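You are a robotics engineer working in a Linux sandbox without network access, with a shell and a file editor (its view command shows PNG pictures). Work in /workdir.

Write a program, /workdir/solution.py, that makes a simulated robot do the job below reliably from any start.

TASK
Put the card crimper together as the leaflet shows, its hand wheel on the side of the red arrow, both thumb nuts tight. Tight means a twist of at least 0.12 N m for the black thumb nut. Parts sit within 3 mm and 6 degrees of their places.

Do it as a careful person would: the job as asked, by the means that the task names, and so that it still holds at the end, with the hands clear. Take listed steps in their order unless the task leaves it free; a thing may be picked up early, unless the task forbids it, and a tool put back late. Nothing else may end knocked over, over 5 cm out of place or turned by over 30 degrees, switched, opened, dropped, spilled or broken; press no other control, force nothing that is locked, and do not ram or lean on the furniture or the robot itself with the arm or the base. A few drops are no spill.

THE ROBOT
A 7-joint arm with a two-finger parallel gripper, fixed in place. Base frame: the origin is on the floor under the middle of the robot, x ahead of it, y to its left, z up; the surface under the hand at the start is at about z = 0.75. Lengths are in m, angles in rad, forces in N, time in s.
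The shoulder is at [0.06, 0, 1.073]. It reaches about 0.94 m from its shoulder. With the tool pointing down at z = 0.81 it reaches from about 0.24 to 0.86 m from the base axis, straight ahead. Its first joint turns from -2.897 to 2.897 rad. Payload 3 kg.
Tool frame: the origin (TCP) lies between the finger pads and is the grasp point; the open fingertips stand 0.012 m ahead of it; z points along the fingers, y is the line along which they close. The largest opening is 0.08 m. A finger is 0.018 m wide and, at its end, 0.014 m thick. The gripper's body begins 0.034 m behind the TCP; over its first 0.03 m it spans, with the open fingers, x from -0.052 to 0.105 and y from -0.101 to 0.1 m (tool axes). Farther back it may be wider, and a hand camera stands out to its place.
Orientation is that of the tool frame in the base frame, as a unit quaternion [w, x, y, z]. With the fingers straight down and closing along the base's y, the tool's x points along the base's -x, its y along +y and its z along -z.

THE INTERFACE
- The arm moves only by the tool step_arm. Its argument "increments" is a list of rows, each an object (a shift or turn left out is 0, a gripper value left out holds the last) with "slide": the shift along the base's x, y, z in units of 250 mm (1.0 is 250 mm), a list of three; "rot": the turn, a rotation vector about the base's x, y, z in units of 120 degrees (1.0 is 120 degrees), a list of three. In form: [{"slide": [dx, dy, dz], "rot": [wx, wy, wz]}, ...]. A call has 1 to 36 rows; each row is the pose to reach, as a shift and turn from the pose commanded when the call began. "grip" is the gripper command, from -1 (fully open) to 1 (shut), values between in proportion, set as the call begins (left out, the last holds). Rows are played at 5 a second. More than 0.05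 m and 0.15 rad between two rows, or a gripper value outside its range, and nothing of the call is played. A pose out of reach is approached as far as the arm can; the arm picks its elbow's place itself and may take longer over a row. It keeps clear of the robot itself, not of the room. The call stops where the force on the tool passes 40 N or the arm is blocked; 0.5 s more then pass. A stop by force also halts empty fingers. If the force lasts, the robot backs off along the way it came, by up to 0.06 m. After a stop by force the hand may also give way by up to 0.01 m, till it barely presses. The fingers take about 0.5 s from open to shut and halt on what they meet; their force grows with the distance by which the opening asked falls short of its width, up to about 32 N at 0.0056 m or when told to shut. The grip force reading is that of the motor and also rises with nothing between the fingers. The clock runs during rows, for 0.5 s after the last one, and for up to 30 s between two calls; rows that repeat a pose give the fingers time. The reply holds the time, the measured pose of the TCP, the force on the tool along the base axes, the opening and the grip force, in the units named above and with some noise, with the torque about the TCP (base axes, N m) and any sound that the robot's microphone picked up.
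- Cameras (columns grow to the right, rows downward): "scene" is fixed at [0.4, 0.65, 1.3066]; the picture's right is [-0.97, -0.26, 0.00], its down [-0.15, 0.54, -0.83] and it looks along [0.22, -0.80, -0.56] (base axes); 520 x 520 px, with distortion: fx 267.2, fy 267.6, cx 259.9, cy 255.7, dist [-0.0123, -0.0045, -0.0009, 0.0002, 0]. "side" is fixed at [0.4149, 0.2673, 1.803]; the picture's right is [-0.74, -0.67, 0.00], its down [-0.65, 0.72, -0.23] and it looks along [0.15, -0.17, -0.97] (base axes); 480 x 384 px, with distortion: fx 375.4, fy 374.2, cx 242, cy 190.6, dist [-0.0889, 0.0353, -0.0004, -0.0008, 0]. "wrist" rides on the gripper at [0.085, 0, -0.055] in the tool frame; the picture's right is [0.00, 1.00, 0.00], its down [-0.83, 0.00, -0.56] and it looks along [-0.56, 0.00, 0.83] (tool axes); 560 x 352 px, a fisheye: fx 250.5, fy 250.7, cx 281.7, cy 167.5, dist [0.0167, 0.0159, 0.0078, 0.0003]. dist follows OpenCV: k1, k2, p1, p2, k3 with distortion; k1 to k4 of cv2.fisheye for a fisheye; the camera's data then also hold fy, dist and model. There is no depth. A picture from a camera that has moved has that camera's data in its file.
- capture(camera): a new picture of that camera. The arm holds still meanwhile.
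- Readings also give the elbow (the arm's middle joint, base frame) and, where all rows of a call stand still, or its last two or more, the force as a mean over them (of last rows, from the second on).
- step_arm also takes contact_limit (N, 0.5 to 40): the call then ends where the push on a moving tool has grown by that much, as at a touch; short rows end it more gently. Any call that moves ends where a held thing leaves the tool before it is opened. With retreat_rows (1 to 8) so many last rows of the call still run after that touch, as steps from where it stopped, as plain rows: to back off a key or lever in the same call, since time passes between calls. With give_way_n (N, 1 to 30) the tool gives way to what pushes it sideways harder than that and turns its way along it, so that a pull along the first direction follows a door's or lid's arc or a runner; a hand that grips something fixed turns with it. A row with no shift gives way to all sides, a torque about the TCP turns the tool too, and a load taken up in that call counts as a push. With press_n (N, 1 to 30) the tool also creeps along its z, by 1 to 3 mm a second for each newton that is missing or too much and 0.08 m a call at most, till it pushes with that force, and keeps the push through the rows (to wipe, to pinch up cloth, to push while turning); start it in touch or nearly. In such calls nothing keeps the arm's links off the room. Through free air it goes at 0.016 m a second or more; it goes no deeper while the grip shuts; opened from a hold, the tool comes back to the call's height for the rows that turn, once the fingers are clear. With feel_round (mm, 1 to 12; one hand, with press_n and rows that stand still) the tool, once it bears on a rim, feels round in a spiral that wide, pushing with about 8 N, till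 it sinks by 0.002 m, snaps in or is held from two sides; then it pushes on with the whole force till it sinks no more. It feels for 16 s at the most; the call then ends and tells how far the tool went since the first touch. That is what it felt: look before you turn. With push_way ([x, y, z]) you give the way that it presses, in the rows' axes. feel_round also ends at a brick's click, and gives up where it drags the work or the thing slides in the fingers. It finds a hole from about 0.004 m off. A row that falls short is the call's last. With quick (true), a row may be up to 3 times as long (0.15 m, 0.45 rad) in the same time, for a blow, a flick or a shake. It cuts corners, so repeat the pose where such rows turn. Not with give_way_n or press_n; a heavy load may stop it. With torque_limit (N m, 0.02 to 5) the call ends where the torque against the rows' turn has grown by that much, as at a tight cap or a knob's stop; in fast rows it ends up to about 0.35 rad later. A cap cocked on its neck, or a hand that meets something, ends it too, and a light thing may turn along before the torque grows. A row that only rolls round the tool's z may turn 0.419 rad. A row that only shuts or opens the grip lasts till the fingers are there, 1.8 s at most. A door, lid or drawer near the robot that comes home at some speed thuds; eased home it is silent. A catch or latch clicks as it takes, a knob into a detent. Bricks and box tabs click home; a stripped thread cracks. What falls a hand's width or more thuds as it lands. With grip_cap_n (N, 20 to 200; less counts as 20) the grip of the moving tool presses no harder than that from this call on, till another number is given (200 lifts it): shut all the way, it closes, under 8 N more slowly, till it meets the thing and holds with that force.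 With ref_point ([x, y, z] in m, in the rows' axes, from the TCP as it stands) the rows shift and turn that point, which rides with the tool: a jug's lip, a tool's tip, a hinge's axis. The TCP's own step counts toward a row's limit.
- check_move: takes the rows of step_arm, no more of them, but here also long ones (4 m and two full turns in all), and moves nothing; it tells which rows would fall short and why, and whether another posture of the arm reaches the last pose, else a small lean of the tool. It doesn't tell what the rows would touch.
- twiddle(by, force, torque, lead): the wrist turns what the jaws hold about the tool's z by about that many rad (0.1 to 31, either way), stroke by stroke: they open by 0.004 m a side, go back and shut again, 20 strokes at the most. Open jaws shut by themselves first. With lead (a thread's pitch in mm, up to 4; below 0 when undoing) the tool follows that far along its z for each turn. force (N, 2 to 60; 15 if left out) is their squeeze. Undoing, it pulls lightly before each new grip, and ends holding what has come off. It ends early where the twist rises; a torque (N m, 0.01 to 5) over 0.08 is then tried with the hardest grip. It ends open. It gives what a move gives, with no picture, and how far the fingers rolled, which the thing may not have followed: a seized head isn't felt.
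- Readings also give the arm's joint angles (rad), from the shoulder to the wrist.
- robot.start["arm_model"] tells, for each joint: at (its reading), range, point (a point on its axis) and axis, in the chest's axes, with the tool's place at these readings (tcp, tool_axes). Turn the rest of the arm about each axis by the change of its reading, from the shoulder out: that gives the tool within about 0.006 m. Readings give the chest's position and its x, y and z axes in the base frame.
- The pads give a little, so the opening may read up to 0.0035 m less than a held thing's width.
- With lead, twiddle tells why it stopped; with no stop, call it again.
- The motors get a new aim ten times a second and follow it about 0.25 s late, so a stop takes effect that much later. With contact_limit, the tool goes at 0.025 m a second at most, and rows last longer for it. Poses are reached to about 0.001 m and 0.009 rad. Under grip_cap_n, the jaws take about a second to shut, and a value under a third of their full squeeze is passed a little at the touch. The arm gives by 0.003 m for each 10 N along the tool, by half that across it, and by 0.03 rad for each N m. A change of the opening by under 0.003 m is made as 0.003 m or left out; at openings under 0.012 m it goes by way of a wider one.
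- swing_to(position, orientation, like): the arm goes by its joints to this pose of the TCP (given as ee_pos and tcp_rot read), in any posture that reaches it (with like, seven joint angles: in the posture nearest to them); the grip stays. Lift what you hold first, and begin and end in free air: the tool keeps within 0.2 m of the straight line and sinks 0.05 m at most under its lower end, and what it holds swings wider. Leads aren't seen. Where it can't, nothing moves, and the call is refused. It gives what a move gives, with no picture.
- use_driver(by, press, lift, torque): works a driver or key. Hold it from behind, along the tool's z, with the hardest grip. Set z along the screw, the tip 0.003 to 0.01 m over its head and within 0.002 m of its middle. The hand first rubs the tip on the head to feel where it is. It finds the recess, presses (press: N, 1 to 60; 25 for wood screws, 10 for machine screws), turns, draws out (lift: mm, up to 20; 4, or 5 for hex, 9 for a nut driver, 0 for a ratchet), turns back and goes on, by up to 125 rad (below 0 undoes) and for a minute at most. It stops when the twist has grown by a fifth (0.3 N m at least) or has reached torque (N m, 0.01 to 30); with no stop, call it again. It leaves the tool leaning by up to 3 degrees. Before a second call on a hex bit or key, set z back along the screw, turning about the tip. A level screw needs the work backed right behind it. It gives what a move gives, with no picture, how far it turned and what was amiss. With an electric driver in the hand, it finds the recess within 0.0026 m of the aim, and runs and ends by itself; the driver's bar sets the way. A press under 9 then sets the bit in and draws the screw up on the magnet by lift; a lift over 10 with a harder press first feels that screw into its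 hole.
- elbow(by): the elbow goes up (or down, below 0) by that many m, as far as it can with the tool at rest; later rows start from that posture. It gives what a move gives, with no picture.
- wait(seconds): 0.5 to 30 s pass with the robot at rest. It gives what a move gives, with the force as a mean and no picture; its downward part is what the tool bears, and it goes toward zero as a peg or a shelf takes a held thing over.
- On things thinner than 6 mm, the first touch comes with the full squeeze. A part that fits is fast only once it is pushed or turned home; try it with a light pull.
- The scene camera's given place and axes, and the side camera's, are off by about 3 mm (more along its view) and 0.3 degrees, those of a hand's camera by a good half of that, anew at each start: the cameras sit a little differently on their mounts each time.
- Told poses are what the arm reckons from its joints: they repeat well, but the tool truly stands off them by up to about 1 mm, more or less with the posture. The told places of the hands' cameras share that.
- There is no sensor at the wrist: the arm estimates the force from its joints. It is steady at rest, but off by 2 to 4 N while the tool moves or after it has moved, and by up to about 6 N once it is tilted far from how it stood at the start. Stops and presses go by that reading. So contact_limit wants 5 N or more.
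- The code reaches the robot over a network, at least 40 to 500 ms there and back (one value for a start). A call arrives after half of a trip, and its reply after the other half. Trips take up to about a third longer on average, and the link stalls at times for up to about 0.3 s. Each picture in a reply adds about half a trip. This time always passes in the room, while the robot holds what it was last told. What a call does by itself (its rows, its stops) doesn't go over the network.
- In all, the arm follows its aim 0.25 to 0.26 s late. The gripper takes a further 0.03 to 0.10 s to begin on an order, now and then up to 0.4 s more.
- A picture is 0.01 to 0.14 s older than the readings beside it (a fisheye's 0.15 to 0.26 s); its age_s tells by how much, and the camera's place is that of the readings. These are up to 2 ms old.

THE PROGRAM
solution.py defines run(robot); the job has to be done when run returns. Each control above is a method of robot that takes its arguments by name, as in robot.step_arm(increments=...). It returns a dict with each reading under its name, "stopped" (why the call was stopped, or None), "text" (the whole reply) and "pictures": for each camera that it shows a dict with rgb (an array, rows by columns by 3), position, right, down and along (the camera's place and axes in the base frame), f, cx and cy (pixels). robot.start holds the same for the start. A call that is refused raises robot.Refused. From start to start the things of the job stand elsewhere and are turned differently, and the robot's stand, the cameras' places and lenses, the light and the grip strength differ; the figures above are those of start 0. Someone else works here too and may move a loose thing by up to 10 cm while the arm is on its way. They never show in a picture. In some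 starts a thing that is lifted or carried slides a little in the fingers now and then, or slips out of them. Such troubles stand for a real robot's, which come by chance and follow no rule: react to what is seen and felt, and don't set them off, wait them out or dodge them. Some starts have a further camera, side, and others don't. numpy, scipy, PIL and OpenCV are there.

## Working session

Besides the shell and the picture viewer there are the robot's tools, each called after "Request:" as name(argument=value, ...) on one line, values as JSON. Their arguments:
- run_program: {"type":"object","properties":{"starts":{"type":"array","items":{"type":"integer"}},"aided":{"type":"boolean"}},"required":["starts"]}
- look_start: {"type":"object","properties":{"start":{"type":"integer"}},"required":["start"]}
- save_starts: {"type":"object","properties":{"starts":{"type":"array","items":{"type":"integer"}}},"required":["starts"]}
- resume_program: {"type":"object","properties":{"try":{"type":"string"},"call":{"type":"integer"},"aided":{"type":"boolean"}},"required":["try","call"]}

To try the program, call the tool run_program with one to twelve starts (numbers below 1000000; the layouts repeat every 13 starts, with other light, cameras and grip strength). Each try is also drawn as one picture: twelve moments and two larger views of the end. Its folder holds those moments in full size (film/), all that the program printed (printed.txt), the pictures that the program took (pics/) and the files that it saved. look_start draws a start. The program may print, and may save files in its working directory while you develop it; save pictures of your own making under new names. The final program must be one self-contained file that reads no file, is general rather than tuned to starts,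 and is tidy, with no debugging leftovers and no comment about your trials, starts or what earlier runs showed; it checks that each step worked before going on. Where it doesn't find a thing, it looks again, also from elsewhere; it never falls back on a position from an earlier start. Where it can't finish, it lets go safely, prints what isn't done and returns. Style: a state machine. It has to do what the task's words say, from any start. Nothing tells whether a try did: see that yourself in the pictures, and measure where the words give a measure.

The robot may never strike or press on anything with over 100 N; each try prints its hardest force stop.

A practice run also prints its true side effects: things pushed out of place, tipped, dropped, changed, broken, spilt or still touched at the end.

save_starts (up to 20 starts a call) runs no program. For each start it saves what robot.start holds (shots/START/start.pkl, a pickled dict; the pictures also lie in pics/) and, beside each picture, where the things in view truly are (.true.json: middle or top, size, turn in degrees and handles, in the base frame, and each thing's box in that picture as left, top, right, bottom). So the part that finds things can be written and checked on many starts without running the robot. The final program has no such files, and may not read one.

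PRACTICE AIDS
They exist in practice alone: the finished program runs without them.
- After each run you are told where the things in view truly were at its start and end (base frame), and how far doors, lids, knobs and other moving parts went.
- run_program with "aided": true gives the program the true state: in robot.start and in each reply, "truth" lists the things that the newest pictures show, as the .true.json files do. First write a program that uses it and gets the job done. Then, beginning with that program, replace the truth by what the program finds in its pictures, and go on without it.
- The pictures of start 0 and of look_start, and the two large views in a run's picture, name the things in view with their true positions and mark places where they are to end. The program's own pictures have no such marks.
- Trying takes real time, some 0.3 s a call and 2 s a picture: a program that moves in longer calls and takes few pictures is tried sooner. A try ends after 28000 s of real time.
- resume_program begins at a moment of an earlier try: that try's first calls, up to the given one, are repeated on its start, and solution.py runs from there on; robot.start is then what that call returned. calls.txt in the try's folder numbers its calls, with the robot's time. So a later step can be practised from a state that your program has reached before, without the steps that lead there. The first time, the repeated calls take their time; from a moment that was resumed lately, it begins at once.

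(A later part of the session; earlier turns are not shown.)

```bash
cd /workdir && cat src/m0_geom.py src/m1_parts.py
```

```text
import copy
import functools
import heapq
import itertools

import cv2
import numpy as np
from scipy.spatial.transform import Rotation

# ----------------------------------------------------------------------------
# Poses and shapes
# ----------------------------------------------------------------------------

X, Y, Z = np.eye(3)
MM = 0.001
DEG = np.pi / 180
GRAZING = 0.25


def turn(vector):
    """The rotation matrix of a rotation vector."""
    return cv2.Rodrigues(np.asarray(vector, float))[0]


def turn_vector(matrix):
    return Rotation.from_matrix(matrix).as_rotvec()


def unit(v):
    return v / (np.linalg.norm(v, axis=-1, keepdims=True) + 1e-12)


def heading(v):
    return np.arctan2(v[1], v[0])


def spreads(*values):
    """Three lengths in mm and three angles in degrees, in m and rad."""
    return np.array(values) * np.repeat([MM, DEG], 3)


def angle_between(a, b):
    return np.arccos(np.clip(unit(a) @ unit(b), -1, 1))


def shortest_turn(a, b):
    """The smallest rotation that takes direction a to direction b."""
    return turn(unit(np.cross(a, b)) * angle_between(a, b))


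class Pose:
    """A place p and an orientation R. Pose @ Pose chains, Pose @ points maps."""

    def __init__(self, p=(0, 0, 0), R=np.eye(3)):
        self.p, self.R = np.array(p, float), np.array(R, float)

    def __matmul__(self, other):
        if isinstance(other, Pose):
            return Pose(self.R @ other.p + self.p, self.R @ other.R)
        return np.asarray(other) @ self.R.T + self.p

    @property
    def inv(self):
        return Pose(-self.p @ self.R, self.R.T)

    def shifted(self, shift):
        return Pose(self.p + shift, self.R)

    def twisted(self, twist):
        """Shifted by twist[:3] and turned about its own origin by twist[3:]."""
        return Pose(self.p + twist[:3], turn(twist[3:]) @ self.R)

    def twist_to(self, other):
        return np.r_[other.p - self.p, turn_vector(other.R @ self.R.T)]


class Solid:
    """A convex prism along one of the axes: a box, or a rod if it has a radius."""

    def __init__(self, lo, hi, stuff=None, bevel=0.0, rod_axis=None):
        self.mid, self.half = (hi + lo) / 2 * MM, np.abs(hi - lo) / 2 * MM
        self.stuff, self.bevel, self.rod_axis = stuff, bevel * MM, rod_axis
        if rod_axis is not None:
            self.axis, self.u, self.v = np.roll(np.eye(3), -rod_axis, axis=0)
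            self.radius, self.reach = self.half @ self.u, self.half @ self.axis

    def distance(self, points):
        """Signed distance of points from the surface."""
        d = points - self.mid
        if self.rod_axis is None:
            q = np.abs(d) - self.half
        else:
            q = np.stack([np.abs(d @ self.axis) - self.reach,
                          np.hypot(d @ self.u, d @ self.v) - self.radius], -1)
        return np.linalg.norm(np.maximum(q, 0), axis=-1) + np.minimum(q.max(-1), 0)

    def entry(self, eye, rays, grow=0.0):
        """How far along each unit ray from eye the solid begins (inf if it is missed)."""
        o = eye - self.mid
        rays = np.where(np.abs(rays) < 1e-9, 1e-9, rays)
        a, b = (-self.half - grow - o) / rays, (self.half + grow - o) / rays
        near, far = np.minimum(a, b).max(-1), np.maximum(a, b).min(-1)
        if self.rod_axis is not None:
            ou, ov, du, dv = o @ self.u, o @ self.v, rays @ self.u, rays @ self.v
            qa, qb = du * du + dv * dv, ou * du + ov * dv
            disc = qb * qb - qa * (ou * ou + ov * ov - (self.radius + grow) ** 2)
            root = np.sqrt(np.maximum(disc, 0))
            near = np.maximum(near, (-qb - root) / qa)
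            far = np.where(disc > 0, np.minimum(far, (-qb + root) / qa), -1)
        return np.where((near < far) & (far > 0), near, np.inf)

    def ring(self, count):
        a = np.arange(count)[:, None] * 2 * np.pi / count
        return np.cos(a) * self.u + np.sin(a) * self.v

    def edges(self, spacing):
        """Rows of point, tangent and the two face normals along the sharp edges."""
        rows = []
        if self.rod_axis is not None:
            for out in self.ring(max(12, int(round(2 * np.pi * self.radius / spacing)))):
                for side in (-1, 1):
                    point = self.mid + out * self.radius + side * self.reach * self.axis
                    rows.append((point, np.cross(self.axis, out), out, side * self.axis))
            return rows
        for k in range(3):
            along, u, v = np.roll(np.eye(3), -k, axis=0)
            for s in spread(self.half[k], spacing):
                for a, b in itertools.product((-1, 1), repeat=2):
                    rows.append((self.mid + s * along + (a * u + b * v) * self.half,
                                 along, a * u, b * v))
        return rows

    def flanks(self, eye, spacing):
        """Points and tangents on the two lines that bound a rod as seen from eye."""
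        o = eye - self.mid
        o = o - (o @ self.axis) * self.axis
        c = self.radius / (np.linalg.norm(o) + 1e-9)
        if c >= 1:
            return np.zeros((0, 3)), np.zeros((0, 3))
        across = np.sqrt(1 - c * c) * np.cross(self.axis, unit(o))
        line = self.mid + spread(self.reach, spacing)[:, None] * self.axis
        points = np.vstack([line + self.radius * (c * unit(o) + s * across) for s in (-1, 1)])
        return points, np.tile(self.axis, (len(points), 1))

    def skin(self, spacing):
        """Points all over the surface."""
        counts = np.maximum(2, np.ceil(2 * self.half / spacing).astype(int) + 1)
        grid = np.stack(np.meshgrid(*[np.linspace(-1, 1, n) for n in counts]), -1).reshape(-1, 3)
        grid = grid[np.abs(grid).max(1) > 0.999]
        if self.rod_axis is not None:
            a, b = grid @ self.u, grid @ self.v
            scale = np.maximum(np.abs(a), np.abs(b)) / (np.hypot(a, b) + 1e-9)
            grid = grid * np.where(self.axis > 0, 1, scale[:, None])
        return self.mid + grid * self.half


def spread(half, spacing):
    """Evenly spread places between -half and half that keep off the ends."""
    count = max(1, int(round(2 * half / spacing)))
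    return ((np.arange(count) + 0.5) / count * 2 - 1) * half


def box(xs, ys, zs, stuff=None, bevel=0.0):
    """A box from its spans in mm."""
    return Solid(*np.array([xs, ys, zs], float).T, stuff, bevel)


def rod(axis, span, radius, stuff=None, bevel=0.0, at=(0, 0, 0)):
    """A cylinder along an axis (0 to 2), in mm."""
    lo, hi = np.array(at, float) - radius, np.array(at, float) + radius
    lo[axis], hi[axis] = span
    return Solid(lo, hi, stuff, bevel, axis)


class Shape:
    """A rigid thing made of solids, with its bores given as rods."""

    def __init__(self, solids, spacing=3 * MM, bores=()):
        self.solids, self.spacing = solids, spacing
        self.skin = np.vstack([s.skin(2 * spacing) for s in solids])
        self.radius = np.linalg.norm(self.skin, axis=1).max()
        rows = [s.edges(spacing) for s in solids]
        bevels = np.concatenate([[s.bevel] * len(r) for s, r in zip(solids, rows)])
        rows = np.vstack(rows)
        point, n1, n2 = rows[:, 0], 0.3 * MM * rows[:, 2], 0.3 * MM * rows[:, 3]
        a, b, c = (self.distance(point + d) < 0 for d in (n1 - n2, n2 - n1, n1 + n2))
        ridge, groove = ~a & ~b & ~c, (a != b) & c
        self.edges, self.bevels = rows[ridge | groove], (bevels * ridge)[ridge | groove]
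        self.rims = np.array([row for s in bores for row in s.edges(spacing / 2)]).reshape(-1, 4, 3)

    def distance(self, points):
        return np.min([s.distance(points) for s in self.solids], axis=0)

    def cast(self, eye, rays, grow=0.0):
        """The distance along each ray to the shape, and the index of the solid met (or -1)."""
        entries = np.array([s.entry(eye, rays, grow) for s in self.solids])
        depth = entries.min(0)
        return depth, np.where(np.isfinite(depth), entries.argmin(0), -1)

    def outline(self, eye):
        """The lines that show from eye: points, tangents, how far the bevels
        move them, and which of them are the rims of bores. A face that is
        seen at a grazing angle mirrors what is behind it, so its far edge is left out."""
        facing = np.sum(unit(eye - self.edges[:, :1]) * self.edges[:, 2:], 2).max(1) > GRAZING
        points, tangents, n1, n2 = self.edges[facing].transpose(1, 0, 2)
        sight = eye - points
        side = unit(np.cross(sight, tangents))
        side *= np.sign(np.sum(side * (n1 + n2), 1))[:, None]
        bounding = np.sum(sight * n1, 1) * np.sum(sight * n2, 1) < 0
        bulge = np.where(bounding[:, None], side, unit(n1 + n2))
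        insets = (bulge - n1 - n2) * self.bevels[facing, None]
        flanks = [s.flanks(eye, self.spacing) for s in self.solids if s.rod_axis is not None]
        rims = self.rims[np.sum(unit(eye - self.rims[:, 0]) * self.rims[:, 3], 1) > 0.3]
        points = np.vstack([points] + [p for p, _ in flanks] + [rims[:, 0]])
        tangents = np.vstack([tangents] + [t for _, t in flanks] + [rims[:, 1]])
        insets = np.vstack([insets, np.zeros((len(points) - len(insets), 3))])
        is_rim = np.arange(len(points)) >= len(points) - len(rims)
        span = np.linalg.norm(points - eye, axis=1)
        shown = self.cast(eye, (points - eye) / span[:, None], -0.15 * MM)[0] > span
        return points[shown], tangents[shown], insets[shown], is_rim[shown]


# ----------------------------------------------------------------------------
# The things of the job and the hand (spans in mm, each in its own axes)
# ----------------------------------------------------------------------------

TABLE_Z = 0.75
SIDES = (1, -1)
STUD_TOP = 140.6 * MM


def stud_place(side):
    return np.array([70, 19, 0]) * side * MM


def make_frame():
    """The origin is under the middle of the base; the red arrow is at the +x end."""
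    solids = [box((-110, 110), (-55, 55), (0, 14.5), "green", 2.0)]
    for s in SIDES:
        xs = (62 * s, 78 * s)
        solids += [box(xs, (6.5 * k, 29 * k), (14.5, 102), "green", 0.3) for k in SIDES]
        solids += [box(xs, (-6.5, 6.5), (14.5, 37.6), "green"),
                   rod(2, (102, STUD_TOP / MM), 3, "steel", 1.2, stud_place(s) / MM)]
    return Shape(solids, 4 * MM)


def make_roller(with_wheel):
    solids = [rod(0, (-61, 61), 17.85, "steel"), rod(0, (-83.8, -61), 5.85, "steel", 0.8),
              rod(0, (61, 90 if with_wheel else 83.8), 5.85, "steel", 0.8)]
    return Shape(solids + [rod(0, (90, 104), 23.5, "red", 1.6)] * with_wheel)


FRAME = make_frame()
WHEEL_ROLLER, PLAIN_ROLLER = make_roller(True), make_roller(False)
BLOCK = Shape([box((-8.5, 8.5), (-6, 6), (-15, 15), "brass", 0.5)]
              + [box((8.5 * s, 11.5 * s), (-9.3, 9.3), (-1.8, 15), "brass", 0.5) for s in SIDES],
              1.5 * MM)
BRIDGE = Shape([box((-88, 88), (-28, 28), (-5, 4.7), "green", 0.4)], 3 * MM,
               [rod(2, (-5, 4.7), 3.25, at=stud_place(s) / MM) for s in SIDES])
NUT = Shape([rod(2, (-3.5, 8.5), 13.55, "black"), rod(2, (-8.5, -3.5), 8, "black")], 1.5 * MM,
            [rod(2, (-8.5, 8.5), 2.8)])
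BOARD = Shape([box((-107.5, 107.5), (-80, 80), (0, 8), "wood")], 6 * MM)
POSTS = Shape([box((x - 4, x + 4), (y + y0, y + y1), (8, top), "wood") for x in (-82, 62) for y in (-42, 42)
               for y0, y1, top in ((-14, -7, 38), (-7, 7, 29), (7, 14, 38))])
BATTENS = Shape([box((x - 5, x + 5), (10, 70), (8, 16), "wood") for x in (-45, 45)])
LEAFLET = Shape([box((-215, 215), (0, 312), (-100, 0))], 20 * MM)
LEAFLET_SLOPE = 60 * DEG

CAMERA_MOUNT = Pose((0.085, 0, -0.055),
                    np.array([[0, 1, 0], [-0.8266, 0, -0.5629], [-0.5629, 0, 0.8266]]).T)
HAND_BODY = [box((-23, 23), (-103, 103), (-50, -34)), box((-32, 32), (-104, 104), (-102, -46)),
             box((-52, -30), (-19, 19), (-82, -42)), box((30, 80), (-7, 7), (-95, -64)),
             box((72, 103), (-16, 16), (-87, -46)), box((100, 114), (-16, 16), (-82, -56)),
             box((-45, 45), (-95, 45), (-145, -100)), rod(2, (-260, -145), 48)]
HAND_BODY_SKIN = np.vstack([s.skin(6 * MM) for s in HAND_BODY[:6]]
                           + [s.skin(14 * MM) for s in HAND_BODY[6:]])
FINGER = [((-9, 9), (0, 14), (-7, 12)), ((-10.5, 10.5), (8, 20), (-18, -6)),
          ((-10.5, 10.5), (11, 26), (-34, -13))]


def fingers(gap):
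    return [box(xs, (np.array(ys) + gap / 2 / MM) * s, zs) for xs, ys, zs in FINGER for s in SIDES]


@functools.lru_cache(maxsize=None)
def finger_skin(gap):
    return np.vstack([s.skin(3 * MM) for s in fingers(gap)])


class Thing:
    """Something on the table: its kind, its shape and where it was last seen."""

    def __init__(self, kind, shape, pose):
        self.kind, self.shape, self.pose = kind, shape, pose


class Relief:
    """A height map of things over the table, to test what a move from above would touch."""

    def __init__(self, things, clutter, centre, half, cell):
        self.cell, self.corner = cell, np.array(centre[:2]) - half
        count = int(2 * half / cell)
        self.height = np.full((count, count), TABLE_Z, np.float32)
        self.widened = {}
        for point in clutter[np.argsort(clutter[:, 2])]:
            i, j = ((point[:2] - self.corner) / cell).astype(int).tolist()
            cv2.circle(self.height, (j, i), int(18 * MM / cell), float(point[2]), -1)
        for thing in things:
            for solid in thing.shape.solids:
                cells = self.cells(thing.pose @ solid.skin(1.0 if solid.rod_axis is None else solid.radius / 2))
                (i0, j0), (i1, j1) = np.maximum(cells.min(0) - 1, 0), np.minimum(cells.max(0) + 2, count)
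                ij = np.stack(np.mgrid[i0:i1, j0:j1], -1)
                eye = thing.pose.p + 50 * Z
                rays = unit(np.dstack([self.corner + (ij + 0.5) * cell,
                                       np.full(ij.shape[:2], thing.pose.p[2])]) - eye)
                depth = solid.entry(thing.pose.inv @ eye, rays @ thing.pose.R, cell / 2)
                patch = self.height[i0:i1, j0:j1]
                np.maximum(patch, eye[2] + depth * rays[..., 2] - cell / 2, out=patch)

    def cells(self, points):
        return np.clip((points[..., :2] - self.corner) / self.cell, 0, len(self.height) - 1).astype(int)

    def top(self, points, margin):
        """The greatest height within margin of each point."""
        reach = int(round(margin / self.cell))
        if reach not in self.widened:
            disc = cv2.getStructuringElement(cv2.MORPH_ELLIPSE, (2 * reach + 1,) * 2)
            self.widened[reach] = cv2.dilate(self.height, disc)
        ij = self.cells(points)
        return self.widened[reach][ij[..., 0], ij[..., 1]]

    def headroom(self, points, margin):
        """How far the points can sink before one comes within margin of anything."""
        return np.min(points[..., 2] - self.top(points, margin)) - margin
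```

```bash
cd /workdir && cat src/m2_vision.py src/m2b_find.py
```

```text
# ----------------------------------------------------------------------------
# Seeing: pictures, and fitting shapes to them
# ----------------------------------------------------------------------------

def ramp(x, lo, hi):
    return np.clip((x - lo) / (hi - lo), 0, 1)


def sample(image, pixels):
    """The image at any array of (column, row) places; zero outside it."""
    flat = np.asarray(pixels, np.float32).reshape(-1, 2)
    padded = np.vstack([flat, np.zeros((-len(flat) % 512 + 512, 2), np.float32)]).reshape(-1, 512, 2)
    values = cv2.remap(image, padded, None, cv2.INTER_LINEAR).reshape(-1, *image.shape[2:])
    return values[:len(flat)].reshape(np.shape(pixels)[:-1] + image.shape[2:])


class Camera:
    """The wrist camera: its fisheye lens, its mount on the tool and its colour cast."""

    def __init__(self, picture):
        self.focal = np.array([picture["f"], picture["fy"]])
        self.centre = np.array([picture["cx"], picture["cy"]])
        self.bend = np.r_[np.array(picture["dist"])[3::-1], 1]
        rows, columns = picture["rgb"].shape[:2]
        self.rays = self.ray(np.dstack(np.meshgrid(np.arange(columns), np.arange(rows))))
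        self.mount, self.greys, self.masks = CAMERA_MOUNT, [], {}

    def pixel(self, points):
        r = np.hypot(points[..., 0], points[..., 1]) + 1e-12
        angle = np.arctan2(r, points[..., 2])
        scale = angle * np.polyval(self.bend, angle * angle) / r
        return points[..., :2] * scale[..., None] * self.focal + self.centre

    def ray(self, pixels):
        m = (pixels - self.centre) / self.focal
        angle = bent = np.linalg.norm(m, axis=-1, keepdims=True)
        for _ in range(12):
            angle = bent / np.polyval(self.bend, angle * angle)
        return np.concatenate([unit(m) * np.sin(angle), np.cos(angle)], -1)

    def clear(self, gap=None):
        """1 where the picture shows the room; 0 in the dark corners, on the hand's body
        and, if their gap is given, on the fingers."""
        key = gap and round(gap, 3)
        if key not in self.masks:
            rays = self.rays @ CAMERA_MOUNT.R.T
            solids = HAND_BODY[:2] + ([] if key is None else fingers(key))
            free = np.all([np.isinf(s.entry(CAMERA_MOUNT.p, rays, 1.2 * MM)) for s in solids], 0)
            free &= self.rays[..., 2] > np.cos(61 * DEG)
            self.masks[key] = cv2.erode(free.astype(np.float32), np.ones((3, 3)), borderValue=0)
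        return self.masks[key]


class View:
    """One picture, with the tool's pose and the stuff that each pixel seems to show."""

    def __init__(self, camera, picture, tcp, gap):
        axes = np.array([picture["right"], picture["down"], picture["along"]]).T
        self.tool = Pose(tcp, Rotation.from_matrix(axes @ CAMERA_MOUNT.R.T).as_matrix())
        self.camera, self.clear = camera, camera.clear(gap)
        self.rgb = cv2.GaussianBlur(picture["rgb"].astype(np.float32), (0, 0), 0.7)
        shown = self.rgb[self.clear > 0][::7]
        grey = shown[(shown.min(1) > 0.75 * shown.max(1)) & (shown[:, 1] > 80)]
        if len(grey):
            camera.greys.append(np.median(grey, 0))

    @property
    def eye(self):
        return self.tool @ self.camera.mount

    def in_hand(self):
        """The same view in the tool's axes, with what lies in front of the fingers."""
        view = copy.copy(self)
        view.tool, view.clear = Pose(), self.camera.clear()
        vars(view).pop("stuff", None)
        return view

    def hide(self, shape, pose):
        """Leaves out the pixels that a held part covers."""
        rays = self.camera.rays[::2, ::2] @ (pose.R.T @ self.eye.R).T
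        free = np.isinf(shape.cast(pose.inv @ self.eye.p, rays, 0.5 * MM)[0]).astype(np.float32)
        self.clear = self.clear * cv2.erode(cv2.resize(free, self.clear.shape[::-1]), np.ones((3, 3)))

    def pixel(self, points):
        return self.camera.pixel(self.eye.inv @ points)

    def rays(self, pixels):
        return self.camera.ray(pixels) @ self.eye.R.T

    def tone(self):
        """The picture with its dark parts lifted and its colours stressed, to show edges."""
        lifted = 16 * np.sqrt(self.rgb + 4)
        return lifted + 1.5 * (lifted - lifted.mean(2, keepdims=True))

    def stuff(self):
        """For each stuff, how much each pixel looks like it (0 to 1)."""
        red, light, blue = np.log((self.rgb + 4) / (np.median(self.camera.greys, 0) + 4)).transpose(2, 0, 1)
        warm, yellow = red - light, light - blue
        plain = 1 - ramp(np.hypot(warm, 0.8 * yellow), 0.14, 0.26)
        shade = cv2.blur(np.clip(light, -0.45, 0.15), (61, 61)) - light
        slope = np.hypot(*np.gradient(cv2.GaussianBlur(light, (0, 0), 0.7)))
        busy = cv2.GaussianBlur(np.minimum(slope, 0.06) * plain, (0, 0), 1.5) - np.median(slope)
        maps = {"green": ramp(-warm, 0.06, 0.2) * ramp(yellow + 0.12 * warm, -0.01, 0.04),
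                "red": ramp(warm - 0.6 * yellow, 0.25, 0.55),
                "brass": ramp(yellow, 0.48, 0.68) * ramp(warm, 0.03, 0.13),
                "wood": ramp(yellow, 0.14, 0.24) * ramp(warm, 0.07, 0.15) * ramp(-yellow, -0.68, -0.48),
                "black": ramp(shade, 0.3, 0.55) * (1 - ramp(np.hypot(warm, yellow), 0.22, 0.34)),
                "steel": ramp(busy, 0.004, 0.025) * plain * ramp(light, -1.1, -0.8)}
        maps["glare"] = ramp(self.rgb.max(2), 220, 245)
        return {name: (m * self.clear).astype(np.float32) for name, m in maps.items()}

    def shows(self, points, others):
        """Which points are in the picture and not behind the hand or the other things."""
        shown = sample(self.clear, self.pixel(points)) > 0.99
        sight = points - self.eye.p
        span, rays = np.linalg.norm(sight, axis=1), unit(sight)
        for other in others:
            eye, offset = other.pose.inv @ self.eye.p, other.pose.p - self.eye.p
            near = shown & (offset @ offset - (rays @ offset) ** 2 < other.shape.radius ** 2)
            if near.any():
                shown[near] = other.shape.cast(eye, rays[near] @ other.pose.R)[0] > span[near] - 1.5 * MM
        return shown

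    def outline(self, shape, pose, others):
        """The shape's lines that show: points in its axes, their pixels, the normals
        there, and the share of its near side that they make up."""
        eye = pose.inv @ self.eye.p
        points, tangents, insets, _ = shape.outline(eye)
        keep = np.abs(np.sum(unit(points - eye) * tangents, 1)) < 0.97
        facing = keep.sum()
        keep &= self.shows(pose @ points, others)
        points, tangents = (points + insets)[keep], tangents[keep]
        pixels = self.pixel(pose @ points)
        along = unit(self.pixel(pose @ (points + 0.1 * MM * tangents)) - pixels)
        return points, pixels, along[:, ::-1] * [1, -1], len(points) / max(facing, 1)

    def sides(self, shape, pose, pixels, gaps):
        """The shape's stuff (or "none") that should show on either side of each pixel."""
        names = np.array([s.stuff for s in shape.solids] + ["none"])
        return [names[shape.cast(pose.inv @ self.eye.p, self.rays(pixels + k * gaps) @ pose.R)[1]] for k in SIDES]

    def edges(self, pixels, normals, reach):
        """How far along each normal the likeliest edge lies, and how clear it is (0 to 1)."""
        steps = np.arange(-reach - 1.5, reach + 1.51, 0.5)
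        line = pixels[:, None] + steps[:, None] * normals[:, None]
        along = (normals[:, ::-1] * [1, -1])[:, None]
        profile = sum(sample(self.tone, line + k * along) for k in (-1, 0, 1)) / 3
        slope = np.linalg.norm(profile[:, 2:] - profile[:, :-2], axis=2)
        before, here, after = slope[:, :-2], slope[:, 1:-1], slope[:, 2:]
        steps, line = steps[2:-2], line[:, 2:-2]
        peaks = here * ((here >= before) & (here > after)) * (sample(self.clear, line) > 0.99)
        best = np.argmax(np.sqrt(peaks) * np.exp(-0.5 * (steps / reach) ** 2), 1)
        a, b, c, peak = (m[np.arange(len(best)), best] for m in (before, here, after, peaks))
        return steps[best] + 0.25 * np.clip((a - c) / (a - 2 * b + c - 1e-9), -2, 2), ramp(peak, 2, 9)

    def motion(self, points):
        """How each point's pixel moves as the point does: an array of 2 by 3 matrices."""
        base = self.pixel(points)
        return np.stack([self.pixel(points + 0.1 * MM * axis) - base for axis in (X, Y, Z)], -1) / (0.1 * MM)

    def agreement(self, shape, pose, shifts, blur, others):
        """How well the picture agrees with the shape at the pose moved by each shift,
        and the share of its outline that shows."""
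        points, pixels, normals, share = self.outline(shape, pose, others)
        if len(points) < 12:
            return np.zeros(len(shifts)), 0.0
        few = slice(None, None, 1 + len(points) // 200)
        points, pixels, normals = points[few], pixels[few], normals[few]
        motion = self.motion(pose @ points)
        gap = np.maximum(1.3, blur * np.linalg.norm(motion[:, 0], axis=1))[:, None] * normals
        moved = (shifts @ motion.reshape(-1, 3).T).reshape(len(shifts), -1, 2) + pixels
        sides = self.sides(shape, pose, pixels, gap)
        contrast = np.linalg.norm(sample(self.tone, moved + gap) - sample(self.tone, moved - gap), axis=2)
        evidence = np.zeros(moved.shape[:2], np.float32)
        for k, here, there in ((1, *sides), (-1, *sides[::-1])):
            for name in set(here) - {"none"}:
                own = np.flatnonzero(here == name)
                inside = sample(self.stuff[name], moved[:, own] + k * gap[own])
                outside = sample(self.stuff[name], moved[:, own] - (3 if name == "steel" else 1) * k * gap[own])
                edge = contrast[:, own] / (contrast[:, own] + 10)
                if name == "brass":
                    inside = np.maximum(inside, edge * sample(self.stuff["glare"], moved[:, own] + k * gap[own]))
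                rim = there[own] != name
                evidence[:, own] += np.where(rim, inside * (1 - outside + edge), inside * (0.25 + edge)) / 2
        return evidence.mean(1), share


def agreement(shape, pose, views, others, shifts=np.zeros((1, 3)), blur=0.0):
    """The mean agreement of the views (0 to about 1); what is hidden counts a little against it."""
    scores, shares = zip(*[view.agreement(shape, pose, shifts, blur, others) for view in views])
    return np.array(shares) @ np.array(scores) / (0.8 * sum(shares) + 0.2 * len(views))


def fit(shape, pose, views, others, doubt, reaches=(5, 3, 2, 1.5), camera=None, prior=None):
    """Moves the pose till the shape's lines lie on the edges in the views.

    doubt is how far the pose may be from the prior: six spreads, of shift and of turn.
    With a camera given, its mount is corrected as well.
    Returns the pose and the share of the lines that found an edge.
    """
    prior = prior or pose
    trust = 1 / np.array(doubt) ** 2
    found = 0.0
    for reach in reaches:
        sightings = []
        for view in views:
            points, pixels, normals, _ = view.outline(shape, pose, others)
            offsets, clarity = view.edges(pixels, normals, reach)
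            sightings.append((view, points, pixels + offsets[:, None] * normals, normals, clarity))
        clarity = np.concatenate([s[-1] for s in sightings])
        if len(clarity) < 12:
            return pose, 0.0
        for _ in range(3):
            slopes, misses = [], []
            for view, points, edges, normals, _ in sightings:
                points = pose @ points
                pull = np.einsum("ni,nij->nj", normals, view.motion(points))
                mount = -np.hstack([pull @ view.tool.R, np.cross(points - view.eye.p, pull) @ view.tool.R])
                slopes.append(np.hstack([pull, np.cross(points - pose.p, pull), mount * (camera is not None)]))
                misses.append(np.sum((edges - view.pixel(points)) * normals, 1))
            slopes, misses = np.vstack(slopes), np.concatenate(misses)
            weights = clarity / (1 + (misses / (0.1 + 0.25 * reach)) ** 2)
            A, b = slopes.T @ (slopes * weights[:, None]), slopes.T @ (misses * weights)
            A[:6, :6] += np.diag(trust)
            b[:6] += trust * pose.twist_to(prior)
            firmness = 1 / np.repeat([2 * MM, 0.5 * DEG], 3) ** 2
            A[6:, 6:] += np.diag(firmness)
            if camera:
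                b[6:] += firmness * camera.mount.twist_to(CAMERA_MOUNT)
            step = np.linalg.solve(A, b)
            pose = pose.twisted(step[:6])
            if camera:
                camera.mount = camera.mount.twisted(step[6:])
        found = np.mean(clarity * (np.abs(misses) < 0.9))
    return pose, found


# ----------------------------------------------------------------------------
# Finding things
# ----------------------------------------------------------------------------

class Kind:
    """What to look for. Each rest is a way to lie: a turn, the height of the origin
    over what bears it, and after how many degrees of yaw it looks the same again."""

    def __init__(self, name, count, shape, stuff, rests, floors, width, doubt, sure=0.6):
        self.name, self.count, self.shape, self.stuff = name, count, shape, stuff
        self.floors, self.width = np.array(floors) * MM, width * MM
        self.sure, self.doubt = sure, doubt
        self.small = shape.radius < 0.05
        stride = 20 if self.small else 10
        self.rests = [Pose(Z * (TABLE_Z + height * MM), turn(yaw * DEG * Z) @ turn(np.array(tilt) * DEG))
                      for tilt, height, period in rests for yaw in range(0, period, stride)]
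        self.height = np.mean([rest.p[2] for rest in self.rests]) + self.floors.mean()


LEVEL = (0, 0, 0)
ON_TABLE = spreads(20, 20, 0.3, 0.1, 0.1, 10)
FLAT = spreads(10, 10, 10, 0.03, 0.03, 10)
LOOSE = spreads(10, 10, 10, 10, 10, 10)
FRAME_KIND = Kind("frame", 1, FRAME, "green", [(LEVEL, 0, 180)], [0], 110, ON_TABLE)
BOARD_KIND = Kind("board", 2, BOARD, "wood", [(LEVEL, 0, 180)], [0], 150, ON_TABLE, 0.42)
WHEEL_KIND = Kind("hand wheel roller", 1, WHEEL_ROLLER, "red", [(LEVEL, 18, 360)], [2, 10, 18], 30, LOOSE)
PLAIN_KIND = Kind("plain roller", 1, PLAIN_ROLLER, "steel", [(LEVEL, 18, 180)], [0, 8, 17], 50, LOOSE)
BRIDGE_KIND = Kind("bridge", 1, BRIDGE, "green", [(LEVEL, 5, 180)], [0, 8, 16], 56, LOOSE, 0.66)
BLOCK_KIND = Kind("brass block", 2, BLOCK, "brass",
                  [(LEVEL, 15, 180), ((180, 0, 0), 15, 180), ((90, 0, 0), 9.4, 360), ((0, 90, 0), 11.6, 360)],
                  [0, 4, 8, 14], 20, LOOSE, 0.45)
NUT_KIND = Kind("thumb nut", 2, NUT, "black",
                [(LEVEL, 8.5, 1), ((180, 0, 0), 8.5, 1), ((42, 0, 0), 11.6, 360), ((90, 0, 0), 13.4, 360)],
                [0, 4, 8, 14], 22, LOOSE)


def spots(kind, views, others, height, hub):
    """Yields the places at a height where the views agree on most of the kind's stuff;
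    those near the hub come first."""
    cell = 5 * MM
    xy = np.stack(np.mgrid[-0.4:1.15:cell, -1.05:1.05:cell], -1)
    places = np.dstack([xy, np.full(xy.shape[:2], height)])
    total, weight = np.zeros((2,) + xy.shape[:2], np.float32)
    for view in views:
        span = np.linalg.norm(places - view.eye.p, axis=2)
        near = span < 0.75
        closeness = view.shows(places[near], others) / span[near] ** 2
        total[near] += closeness * sample(view.stuff[kind.stuff], view.pixel(places[near]))
        weight[near] += closeness
    centre, around = (cv2.GaussianBlur(total / (weight + 1), (0, 0), k * kind.width / cell) for k in (0.3, 0.9))
    share = (centre - 1.25 * around) * (np.linalg.norm(xy, axis=2) > 0.28)
    if hub is not None:
        share *= 1 - ramp(np.linalg.norm(places - hub, axis=2), 0.45, 0.85)
    while share.max() > 0.06:
        place = places[np.unravel_index(share.argmax(), share.shape)]
        share[np.linalg.norm(places - place, axis=2) < 0.8 * kind.width] = 0
        yield place


def best_views(views, place, radius):
    """Up to four views that show all within the radius of the place, and show it large."""
    around = place + lattice(radius / 2, 2, [0])
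    worth = np.array([sample(v.clear, v.pixel(around)).mean() ** 2 / np.linalg.norm(place - v.eye.p) for v in views])
    return [views[k] for k in np.argsort(-worth)[:4] if worth[k] >= 0.2 * worth.max()]


def lattice(step, count, heights):
    return np.array(list(itertools.product(*[np.arange(-count, count + 1) * step] * 2, heights)))


def best_try(shape, poses, shifts, blur, views, others):
    """For each pose, its best agreement over the shifts and the pose so shifted; the best first."""
    tries = []
    for pose in poses:
        scores = agreement(shape, pose, views, others, shifts, blur) * vacant(shape, pose, shifts, others)
        tries.append((scores.max(), pose.shifted(shifts[scores.argmax()])))
    return sorted(tries, key=lambda t: -t[0])


def vacant(shape, pose, shifts, others):
    """Whether the shape's core keeps out of the other things, for each shift."""
    core = pose @ (shape.solids[0].mid + np.outer((-0.8, 0, 0.8), shape.solids[0].half * X))
    free = np.ones(len(shifts), bool)
    for other in others:
        near = np.linalg.norm(other.pose.p - pose.p) < other.shape.radius + shape.radius + 0.05
        if near and (other.shape is not BOARD or shape is BOARD):
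            free &= other.shape.distance(other.pose.inv @ (core + shifts[:, None])).min(1) > 1 * MM
    return free


def merit(shape, pose, views, others, found):
    """From 0 to 1: how sure it is that the shape stands at the pose."""
    return np.sqrt(found * agreement(shape, pose, views, others)[0])


def rate(shape, pose, views, others):
    """The merit of a pose as it is."""
    return merit(shape, pose, views, others, fit(shape, pose, views, others, [1e-6] * 6, (1.5,))[1])


def settle(kind, pose, views, others, reaches=(5, 4, 3, 2, 1.5), doubt=None):
    """The pose fitted to the views, and its merit."""
    pose, found = fit(kind.shape, pose, views, others, kind.doubt if doubt is None else doubt, reaches)
    return pose, merit(kind.shape, pose, views, others, found) * vacant(kind.shape, pose, np.zeros((1, 3)), others)[0]


def locate(kind, views, others, place, span, by_wheel=False):
    """The pose near the place that agrees best with the views, and its merit."""
    shape, step = kind.shape, span / 4
    poses = [rest.shifted(place * [1, 1, 0] - by_wheel * rest.R @ shape.solids[-1].mid) for rest in kind.rests]
    tries = best_try(shape, poses, lattice(step, 4, kind.floors), step / 2, views[:3], others)
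    if kind.small:
        return max((settle(kind, pose, views, others) for _, pose in tries[:8]), key=lambda r: r[1])
    results = []
    nods = np.array((-1, 0, 1) if len(kind.floors) > 1 else (0,))
    for _, pose in tries[:3]:
        for fine in (1 / 2, 1 / 4):
            lengthwise = np.outer(np.arange(-12, 13) * fine * 7 * MM, pose.R[:, 0])
            pose = best_try(shape, [pose], lengthwise, fine * step, views, others)[0][1]
            turns = [pose.twisted(np.r_[0, 0, 0, (a * Z + b * pose.R[:, 1]) * fine * 7 * DEG])
                     for a in (-1, 0, 1) for b in nods]
            shifts = lattice(fine * step, 2, nods * fine * 8 * MM)
            pose = best_try(shape, turns, shifts, fine * step / 2, views, others)[0][1]
        results.append(settle(kind, pose, views, others, (3, 2, 1.5)))
    return max(results, key=lambda r: r[1])


def measure(kind, guess, views, others):
    """The pose of a part from close views, and its merit. One that seems to lie
    almost flat is taken to lie flat, unless the views speak against that."""
    pose, score = max(locate(kind, views, others, guess.p, 0.012 + 0.1 * kind.shape.radius),
                      settle(kind, guess, views, others), key=lambda result: result[1])
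    up = max((pose.R @ rest.R[2] for rest in kind.rests), key=lambda way: way[2])
    if angle_between(up, Z) < 5 * DEG:
        flat = settle(kind, Pose(pose.p, shortest_turn(up, Z) @ pose.R), views, others, (3, 2, 1.5), FLAT)
        if flat[1] > score - 0.03:
            return flat
    return pose, score


def relief_points(first, second):
    """Points above the table, from the parallax between two views a few cm apart."""
    a, b = (np.clip(view.rgb.mean(2), 0, 255).astype(np.uint8) for view in (first, second))
    mask = cv2.erode(first.clear.astype(np.uint8), np.ones((15, 15)), borderValue=0)
    corners = cv2.goodFeaturesToTrack(a, 900, 0.004, 4, mask=mask)
    if corners is None:
        return np.zeros((0, 3))
    u = first.rays(corners[:, 0])
    guess = second.pixel(first.eye.p + u * np.clip((TABLE_Z + 0.04 - first.eye.p[2]) / u[:, 2:], 0.2, 0.6))
    guess = guess.astype(np.float32).reshape(corners.shape)
    tracked, ok, error = cv2.calcOpticalFlowPyrLK(a, b, corners, guess, winSize=(11, 11), maxLevel=2,
                                                  flags=cv2.OPTFLOW_USE_INITIAL_FLOW)
    v = second.rays(tracked[:, 0])
    across = np.cross(u, v)
    depth = np.sum(np.cross(second.eye.p - first.eye.p, v) * across, 1) / (np.sum(across ** 2, 1) + 1e-12)
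    points = first.eye.p + u * depth[:, None]
    good = (ok[:, 0] > 0) & (error[:, 0] < 10) & (depth > 0.1) & (depth < 0.8)
    good &= np.linalg.norm(second.pixel(points) - tracked[:, 0], axis=1) < 0.6
    good &= sample(cv2.erode(second.clear, np.ones((11, 11))), tracked[:, 0]) > 0.99
    return points[good & (points[:, 2] > TABLE_Z + 0.015) & (points[:, 2] < TABLE_Z + 0.3)]


def leaning_sheet(points):
    """The pose of the leaning sheet that most of the points lie on, from the middle of its foot."""
    best = np.zeros((0, 3))
    for yaw in np.arange(0, 360, 0.5) * DEG:
        R = turn(yaw * Z) @ turn(LEAFLET_SLOPE * X)
        depths = points @ R[:, 2]
        order = np.argsort(depths)
        counts = np.searchsorted(depths[order], depths[order] + 10 * MM) - np.arange(len(points))
        if counts.max(initial=0) > len(best):
            best, axes = points[order[counts.argmax():][:counts.max()]], R
    if len(best) < 40:
        return None
    sheet = best[np.linalg.norm(best - np.median(best, 0), axis=1) < 0.33]
    foot = sheet.mean(0) + axes[:, 1] * (TABLE_Z - sheet[:, 2].mean()) / axes[2, 1]
    ends = np.percentile((sheet - foot) @ axes[:, 0], (1, 99))
    return Pose(foot + axes[:, 0] * ends.mean(), axes)
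```

```bash
cd /workdir && cat src/m2c_world.py src/m3_arm.py
```

```text
# ----------------------------------------------------------------------------
# What is known of the table
# ----------------------------------------------------------------------------

HALF_TURN = Pose(R=turn(np.pi * Z))


class Trouble(Exception):
    """A step did not go as planned."""


class World:
    """The frame with the parts in it, the loose parts, and what else stands about."""

    def __init__(self):
        self.frame, self.leaflet = None, None
        self.boards, self.fittings, self.mounted, self.loose = [], [], [], []
        self.clutter, self.mirages = np.zeros((0, 3)), []

    def things(self, without=None):
        things = [self.frame, self.leaflet] + self.boards + self.fittings + self.mounted + self.loose
        return [thing for thing in things if thing is not None and thing is not without]

    def relief(self, centre=None, without=None):
        """A fine relief about a centre, or a coarse one of the whole table."""
        area = ((0.3, 0), 1.1, 4 * MM) if centre is None else (centre, 0.3, 1 * MM)
        return Relief(self.things(without), self.clutter, *area)

    def move_frame(self, pose):
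        for thing in self.mounted:
            thing.pose = pose @ self.frame.pose.inv @ thing.pose
        self.frame.pose = pose

    def find_frame(self, views):
        """Finds the frame in the views, unless they show that it has stayed where it was."""
        if self.frame:
            near = best_views(views, self.frame.pose.p, 0.12)
            print('   stayed', settle(FRAME_KIND, self.frame.pose, near, self.mounted)[1])
            if settle(FRAME_KIND, self.frame.pose, near, self.mounted)[1] > FRAME_KIND.sure:
                return
        found = self.gather(FRAME_KIND, views, 1, [self.leaflet] if self.leaflet else [])
        if not found:
            raise Trouble("the frame is not to be seen")
        self.frame = self.frame or found[0]
        same_way = found[0].pose.R[:, 0] @ self.frame.pose.R[:, 0] > 0
        self.move_frame(found[0].pose if same_way else found[0].pose @ HALF_TURN)

    def measure_frame(self, views, camera):
        """Fits the frame to close views and reads the red arrow. A bare frame corrects the camera's mount, too."""
        pose, _ = locate(FRAME_KIND, views, self.mounted, self.frame.pose.p, 0.012)
        pose = Pose(pose.p * [1, 1, 0] + TABLE_Z * Z, turn(heading(pose.R[:, 0]) * Z))
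        arrow = lattice(3 * MM, 2, [0]) + np.array([97, -40, 14.5]) * MM
        self.move_frame(max((pose, pose @ HALF_TURN), key=lambda way: sum(
            sample(view.stuff["red"], view.pixel(way @ arrow)).mean() for view in views)))
        mount = camera.mount
        pose, found = fit(FRAME, self.frame.pose, views, self.mounted, spreads(20, 20, 0.02, 0.03, 0.03, 10),
                          (5, 3, 2, 1.5, 1.5), None if self.mounted else camera)
        print('   found', found, merit(FRAME, pose, views, self.mounted, found), 'mount', CAMERA_MOUNT.twist_to(camera.mount) * 1000)
        if merit(FRAME, pose, views, self.mounted, found) < (0.45 if self.mounted else 0.55):
            camera.mount = mount
            raise Trouble("the frame is not where it was seen")
        self.move_frame(pose)

    def find_leaflet(self, pairs):
        pose = None if self.leaflet else leaning_sheet(np.vstack([relief_points(*pair) for pair in pairs]))
        if pose:
            self.leaflet = Thing(None, LEAFLET, pose)

    def gather(self, kind, views, count, known):
        """Up to count things of a kind, from the likeliest spots in the views."""
        found, doubtful = [], []
        hub = self.frame and self.frame.pose.p
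        for place in itertools.islice(spots(kind, views, known, kind.height, hub), count and count + 5):
            others = known + found
            if any(other.shape.distance(other.pose.inv @ place) < 0 for other in found):
                continue
            pose, merit = locate(kind, best_views(views, place, 0.8 * kind.shape.radius), others, place,
                                 0.012 + 0.25 * kind.width, kind is WHEEL_KIND)
            thing = Thing(kind, kind.shape, pose)
            merit -= 0.15 * sum(k is kind and np.linalg.norm(p - pose.p) < 0.02 for k, p in self.mirages)
            print('   ', kind.name, round(merit, 2), pose.p * 1000)
            if merit > kind.sure:
                found.append(thing)
            elif merit > 0.3:
                doubtful.append((merit, thing))
            if len(found) == count:
                break
        for _, thing in sorted(doubtful, key=lambda d: -d[0]):
            if len(found) < count and vacant(kind.shape, thing.pose, np.zeros((1, 3)), found)[0]:
                found.append(thing)
        return found

    def take_stock(self, views, pairs):
        """Finds anew all that stands round the frame; pairs are views a few cm apart."""
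        points = np.vstack([relief_points(*pair) for pair in pairs])
        self.boards, self.fittings, self.loose = [], [], []
        for kind in (BRIDGE_KIND, WHEEL_KIND, PLAIN_KIND, BLOCK_KIND, NUT_KIND):
            missing = kind.count - sum(thing.kind is kind for thing in self.mounted)
            self.loose += self.gather(kind, views, missing, self.things())
        self.boards = self.gather(BOARD_KIND, views, 2, self.things())
        self.find_fittings(views)
        for thing in self.things():
            points = points[thing.shape.distance(thing.pose.inv @ points) > 0.035]
        company = np.sum(np.linalg.norm(points[:, None] - points[None], axis=2) < 0.02, 1)
        self.clutter = points[company > 4]

    def find_fittings(self, views):
        """Puts the cradle's posts and the bridge's battens on the boards that carry them."""
        for shape in (POSTS, BATTENS):
            ways = []
            for board, way in itertools.product(self.boards, (Pose(), HALF_TURN)):
                pose = board.pose @ way
                covered = any(np.linalg.norm(pose @ (0, 0.04, 0.021) - t.pose.p) < 0.015 for t in self.loose)
                edges = fit(shape, pose, best_views(views, pose.p, 0.08), self.loose, [1 * MM] * 6, (2, 1.5))[1]
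                ways.append((edges + (covered and shape is BATTENS), pose))
            print('   fittings', np.round([w[0] for w in ways], 2))
            if ways:
                self.fittings.append(Thing(None, shape, max(ways, key=lambda way: way[0])[1]))


# ----------------------------------------------------------------------------
# The arm
# ----------------------------------------------------------------------------

DOWN = np.diag([-1.0, 1.0, -1.0])
WIDE_OPEN = 80 * MM


def tool_axes(yaw, pitch=0.0):
    """Fingers down, the camera looking toward yaw; a positive pitch raises the camera."""
    return turn(yaw * Z) @ turn(pitch * Y) @ DOWN


class Kinematics:
    """The arm's joints, for many postures at once."""

    def __init__(self, start):
        model = start["arm_model"]
        chest = Pose(start["chest position"], np.array(start["chest axes"]).T)
        self.zero, self.range = np.array(model["at"]), np.array(model["range"])
        self.points, self.axes = chest @ model["point"], np.array(model["axis"]) @ chest.R.T
        self.tool = chest @ Pose(model["tcp"], np.array(model["tool_axes"]).T)
        self.shoulder = self.points[0]

    def forward(self, q):
        """The tool's places and orientations, and each joint's point and axis."""
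        R, p = np.tile(np.eye(3), (len(q), 1, 1)), np.zeros((len(q), 3))
        points, axes = [], []
        for k, (point, axis) in enumerate(zip(self.points, self.axes)):
            points.append(R @ point + p)
            axes.append(R @ axis)
            R = R @ Rotation.from_rotvec(np.outer(q[:, k] - self.zero[k], unit(axis))).as_matrix()
            p = points[-1] - R @ point
        return R @ self.tool.p + p, R @ self.tool.R, np.stack(points, 1), np.stack(axes, 1)

    def solve(self, poses):
        """Elbow-up postures for tool poses, and the strain of each (inf if out of reach)."""
        p, R = np.array([t.p for t in poses]), np.array([t.R for t in poses])
        bearing = np.arctan2(p[:, 1] - self.shoulder[1], p[:, 0] - self.shoulder[0])
        yaw = np.arctan2(R[:, 1, 0] + R[:, 0, 1], R[:, 0, 0] - R[:, 1, 1]) + np.pi
        lo, hi = self.range.T
        middle = (lo[6] + hi[6]) / 2
        q = np.tile([0, 0.4, 0, 1.9, 0, 1.0, 0], (len(p), 1))
        q[:, 0], q[:, 6] = bearing, (bearing - yaw - middle + np.pi) % (2 * np.pi) - np.pi + middle
        ease = np.array([1, 1, 0.15, 1, 1, 1, 1])
        for _ in range(30):
            at, axes_at, points, axes = self.forward(q)
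            spin = Rotation.from_matrix(R @ axes_at.transpose(0, 2, 1)).as_rotvec()
            miss = np.hstack([p - at, 0.2 * spin])
            J = np.concatenate([np.cross(axes, at[:, None] - points), 0.2 * axes], 2) * ease[:, None]
            step = np.linalg.solve(J @ J.transpose(0, 2, 1) + 2e-4 * np.eye(7), J @ miss[..., None])
            q = np.clip(q + np.clip(step[..., 0] * ease, -0.4, 0.4), lo + 0.1, hi - 0.1)
            q[:, 3] = np.maximum(q[:, 3], 0.62)
        slack = np.minimum(q - lo, hi - q)
        strain = (np.sum(np.maximum(0.6 - slack, 0) ** 2, 1) * 6 + 0.3 * q[:, 4] ** 2 + q[:, 2] ** 2
                  + 4 * np.maximum(1.1 - q[:, 3], 0) ** 2)
        return q, np.where(np.linalg.norm(miss, axis=1) < 1.5 * MM, strain, np.inf)


class Arm:
    """Moves by measured poses, and keeps the newest readings."""

    def __init__(self, robot):
        self.robot, self.reading, self.shut = robot, robot.start, False
        self.kinematics = Kinematics(robot.start)

    @property
    def pose(self):
        w, x, y, z = self.reading["tcp_rot"]
        return Pose(self.reading["ee_pos"], Rotation.from_quat([x, y, z, w]).as_matrix())

    @property
    def gap(self):
        return self.reading["finger_gap"]

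    @property
    def joints(self):
        return np.array(self.reading["joint angles"])

    @property
    def force(self):
        return np.array(self.reading["wrist_force"])

    def call(self, control, **arguments):
        """Runs a control and returns why it stopped, if it did."""
        self.reading = getattr(self.robot, control)(**arguments)
        return self.reading["stopped"]

    def play(self, poses, **options):
        """Plays poses as rows, each taken as a shift and turn from the measured pose."""
        start = self.pose
        twists = [start.twist_to(pose) for pose in poses]
        rows = [{"slide": (t[:3] / 0.25).tolist(), "rot": (t[3:] / (120 * DEG)).tolist()} for t in twists]
        return self.call("step_arm", increments=rows, **options)

    def line(self, target, stride=0.02, **options):
        """A straight move in rows of at most stride."""
        start = self.pose
        twist = start.twist_to(target)
        count = np.ceil(max(np.linalg.norm(twist[:3]) / stride, np.linalg.norm(twist[3:]) / 0.1, 1))
        shares = np.linspace(0, 1, int(min(count, 36)) + 1)[1:]
        return self.play([start.twisted(twist * s) for s in shares], **options)

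    def follow(self, path, pace=1.0):
        """Follows a dense path with a soft start and end; a stop is a Trouble."""
        steps = [a.twist_to(b) for a, b in zip(path, path[1:])]
        effort = [max(np.linalg.norm(t[:3]) / 0.045, np.linalg.norm(t[3:]) / 0.13) / pace for t in steps]
        marks = np.r_[0, np.cumsum(effort)]
        ramp = np.arange(1, int(np.ceil(marks[-1])) + 4)
        speed = np.minimum(np.minimum(ramp, ramp[::-1]) / 3, 1)
        rows = []
        for mark in np.cumsum(speed) / speed.sum() * marks[-1]:
            k = min(np.searchsorted(marks, mark, "right"), len(steps)) - 1
            rows.append(path[k].twisted(steps[k] * (mark - marks[k]) / (effort[k] + 1e-9)))
        while rows:
            turned = [np.linalg.norm(self.pose.twist_to(row)[3:]) > 2.8 for row in rows[:36]]
            count = turned.index(True) if any(turned) else len(turned)
            stopped = self.play(rows[:count])
            if stopped:
                raise Trouble(stopped)
            rows = rows[count:]
            if rows and np.linalg.norm(self.pose.twist_to(rows[0]) * [20, 20, 20, 7, 7, 7]) > 1:
                return self.follow([self.pose] + rows, pace)

    def grip(self, gap):
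        """Opens or shuts the fingers to gap with the tool at rest."""
        self.shut = gap == 0
        return self.play([self.pose] * 3, grip=float(np.clip(1 - 2 * gap / WIDE_OPEN, -1, 1)))

    def rise(self, height):
        """Goes straight up to a height over the table, if the tool is under it."""
        lift = TABLE_Z + height - self.pose.p[2]
        if lift > 0:
            self.line(self.pose.shifted(lift * Z), 0.008)

    def route(self, target, relief, load=None):
        """A path to target that rises only as far as it must to pass over everything."""
        start = self.pose
        (begin, goal), _ = self.kinematics.solve([start, target])
        swing = np.abs(goal - self.joints).max()
        shares = np.linspace(0, 1, 3 + int(max(swing / 0.08, np.linalg.norm(target.p - start.p) / 0.012)))
        if abs(begin[6] - self.joints[6]) > 2.5:
            begin = self.joints
        turns = self.kinematics.forward(begin + shares[:, None] * (goal - begin))[1]
        misses = turn_vector(start.R @ turns[0].T), turn_vector(target.R @ turns[-1].T)
        turns = [turn((1 - s) * misses[0] + s * misses[1]) @ R for s, R in zip(shares, turns)]
        hub = self.kinematics.shoulder
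        ends = np.array([[heading(t.p - hub), np.hypot(*(t.p - hub)[:2]), t.p[2]] for t in (start, target)])
        bearing, radius, height = (ends[0] + shares[:, None] * (ends[1] - ends[0])).T
        places = np.c_[hub[0] + radius * np.cos(bearing), hub[1] + radius * np.sin(bearing), height]
        skin = np.vstack([HAND_BODY_SKIN, finger_skin(round(self.gap, 3))] + ([] if load is None else [load]))
        needed = np.array([p[2] - relief.headroom(Pose(p, R) @ skin, 14 * MM) for p, R in zip(places, turns)])
        top = int(np.argmax(needed))
        needed = np.r_[np.maximum.accumulate(needed[:top]), np.maximum.accumulate(needed[top:][::-1])[::-1]]
        travel = np.linalg.norm(np.diff(places[:, :2], axis=0), axis=1).sum() * shares
        ramps = np.max(needed[None] - np.maximum(np.abs(travel[:, None] - travel[None]) - 0.015, 0), axis=1)
        places[:, 2] = np.maximum(height, ramps)
        return [start] + [Pose(p, R) for p, R in zip(places, turns)] + [target]

    def tidy_elbow(self):
        """Brings a drifted elbow back up, where it leaves the arm most reach."""
        if abs(self.joints[2]) > 0.5:
            self.call("elbow", by=0.3)
```

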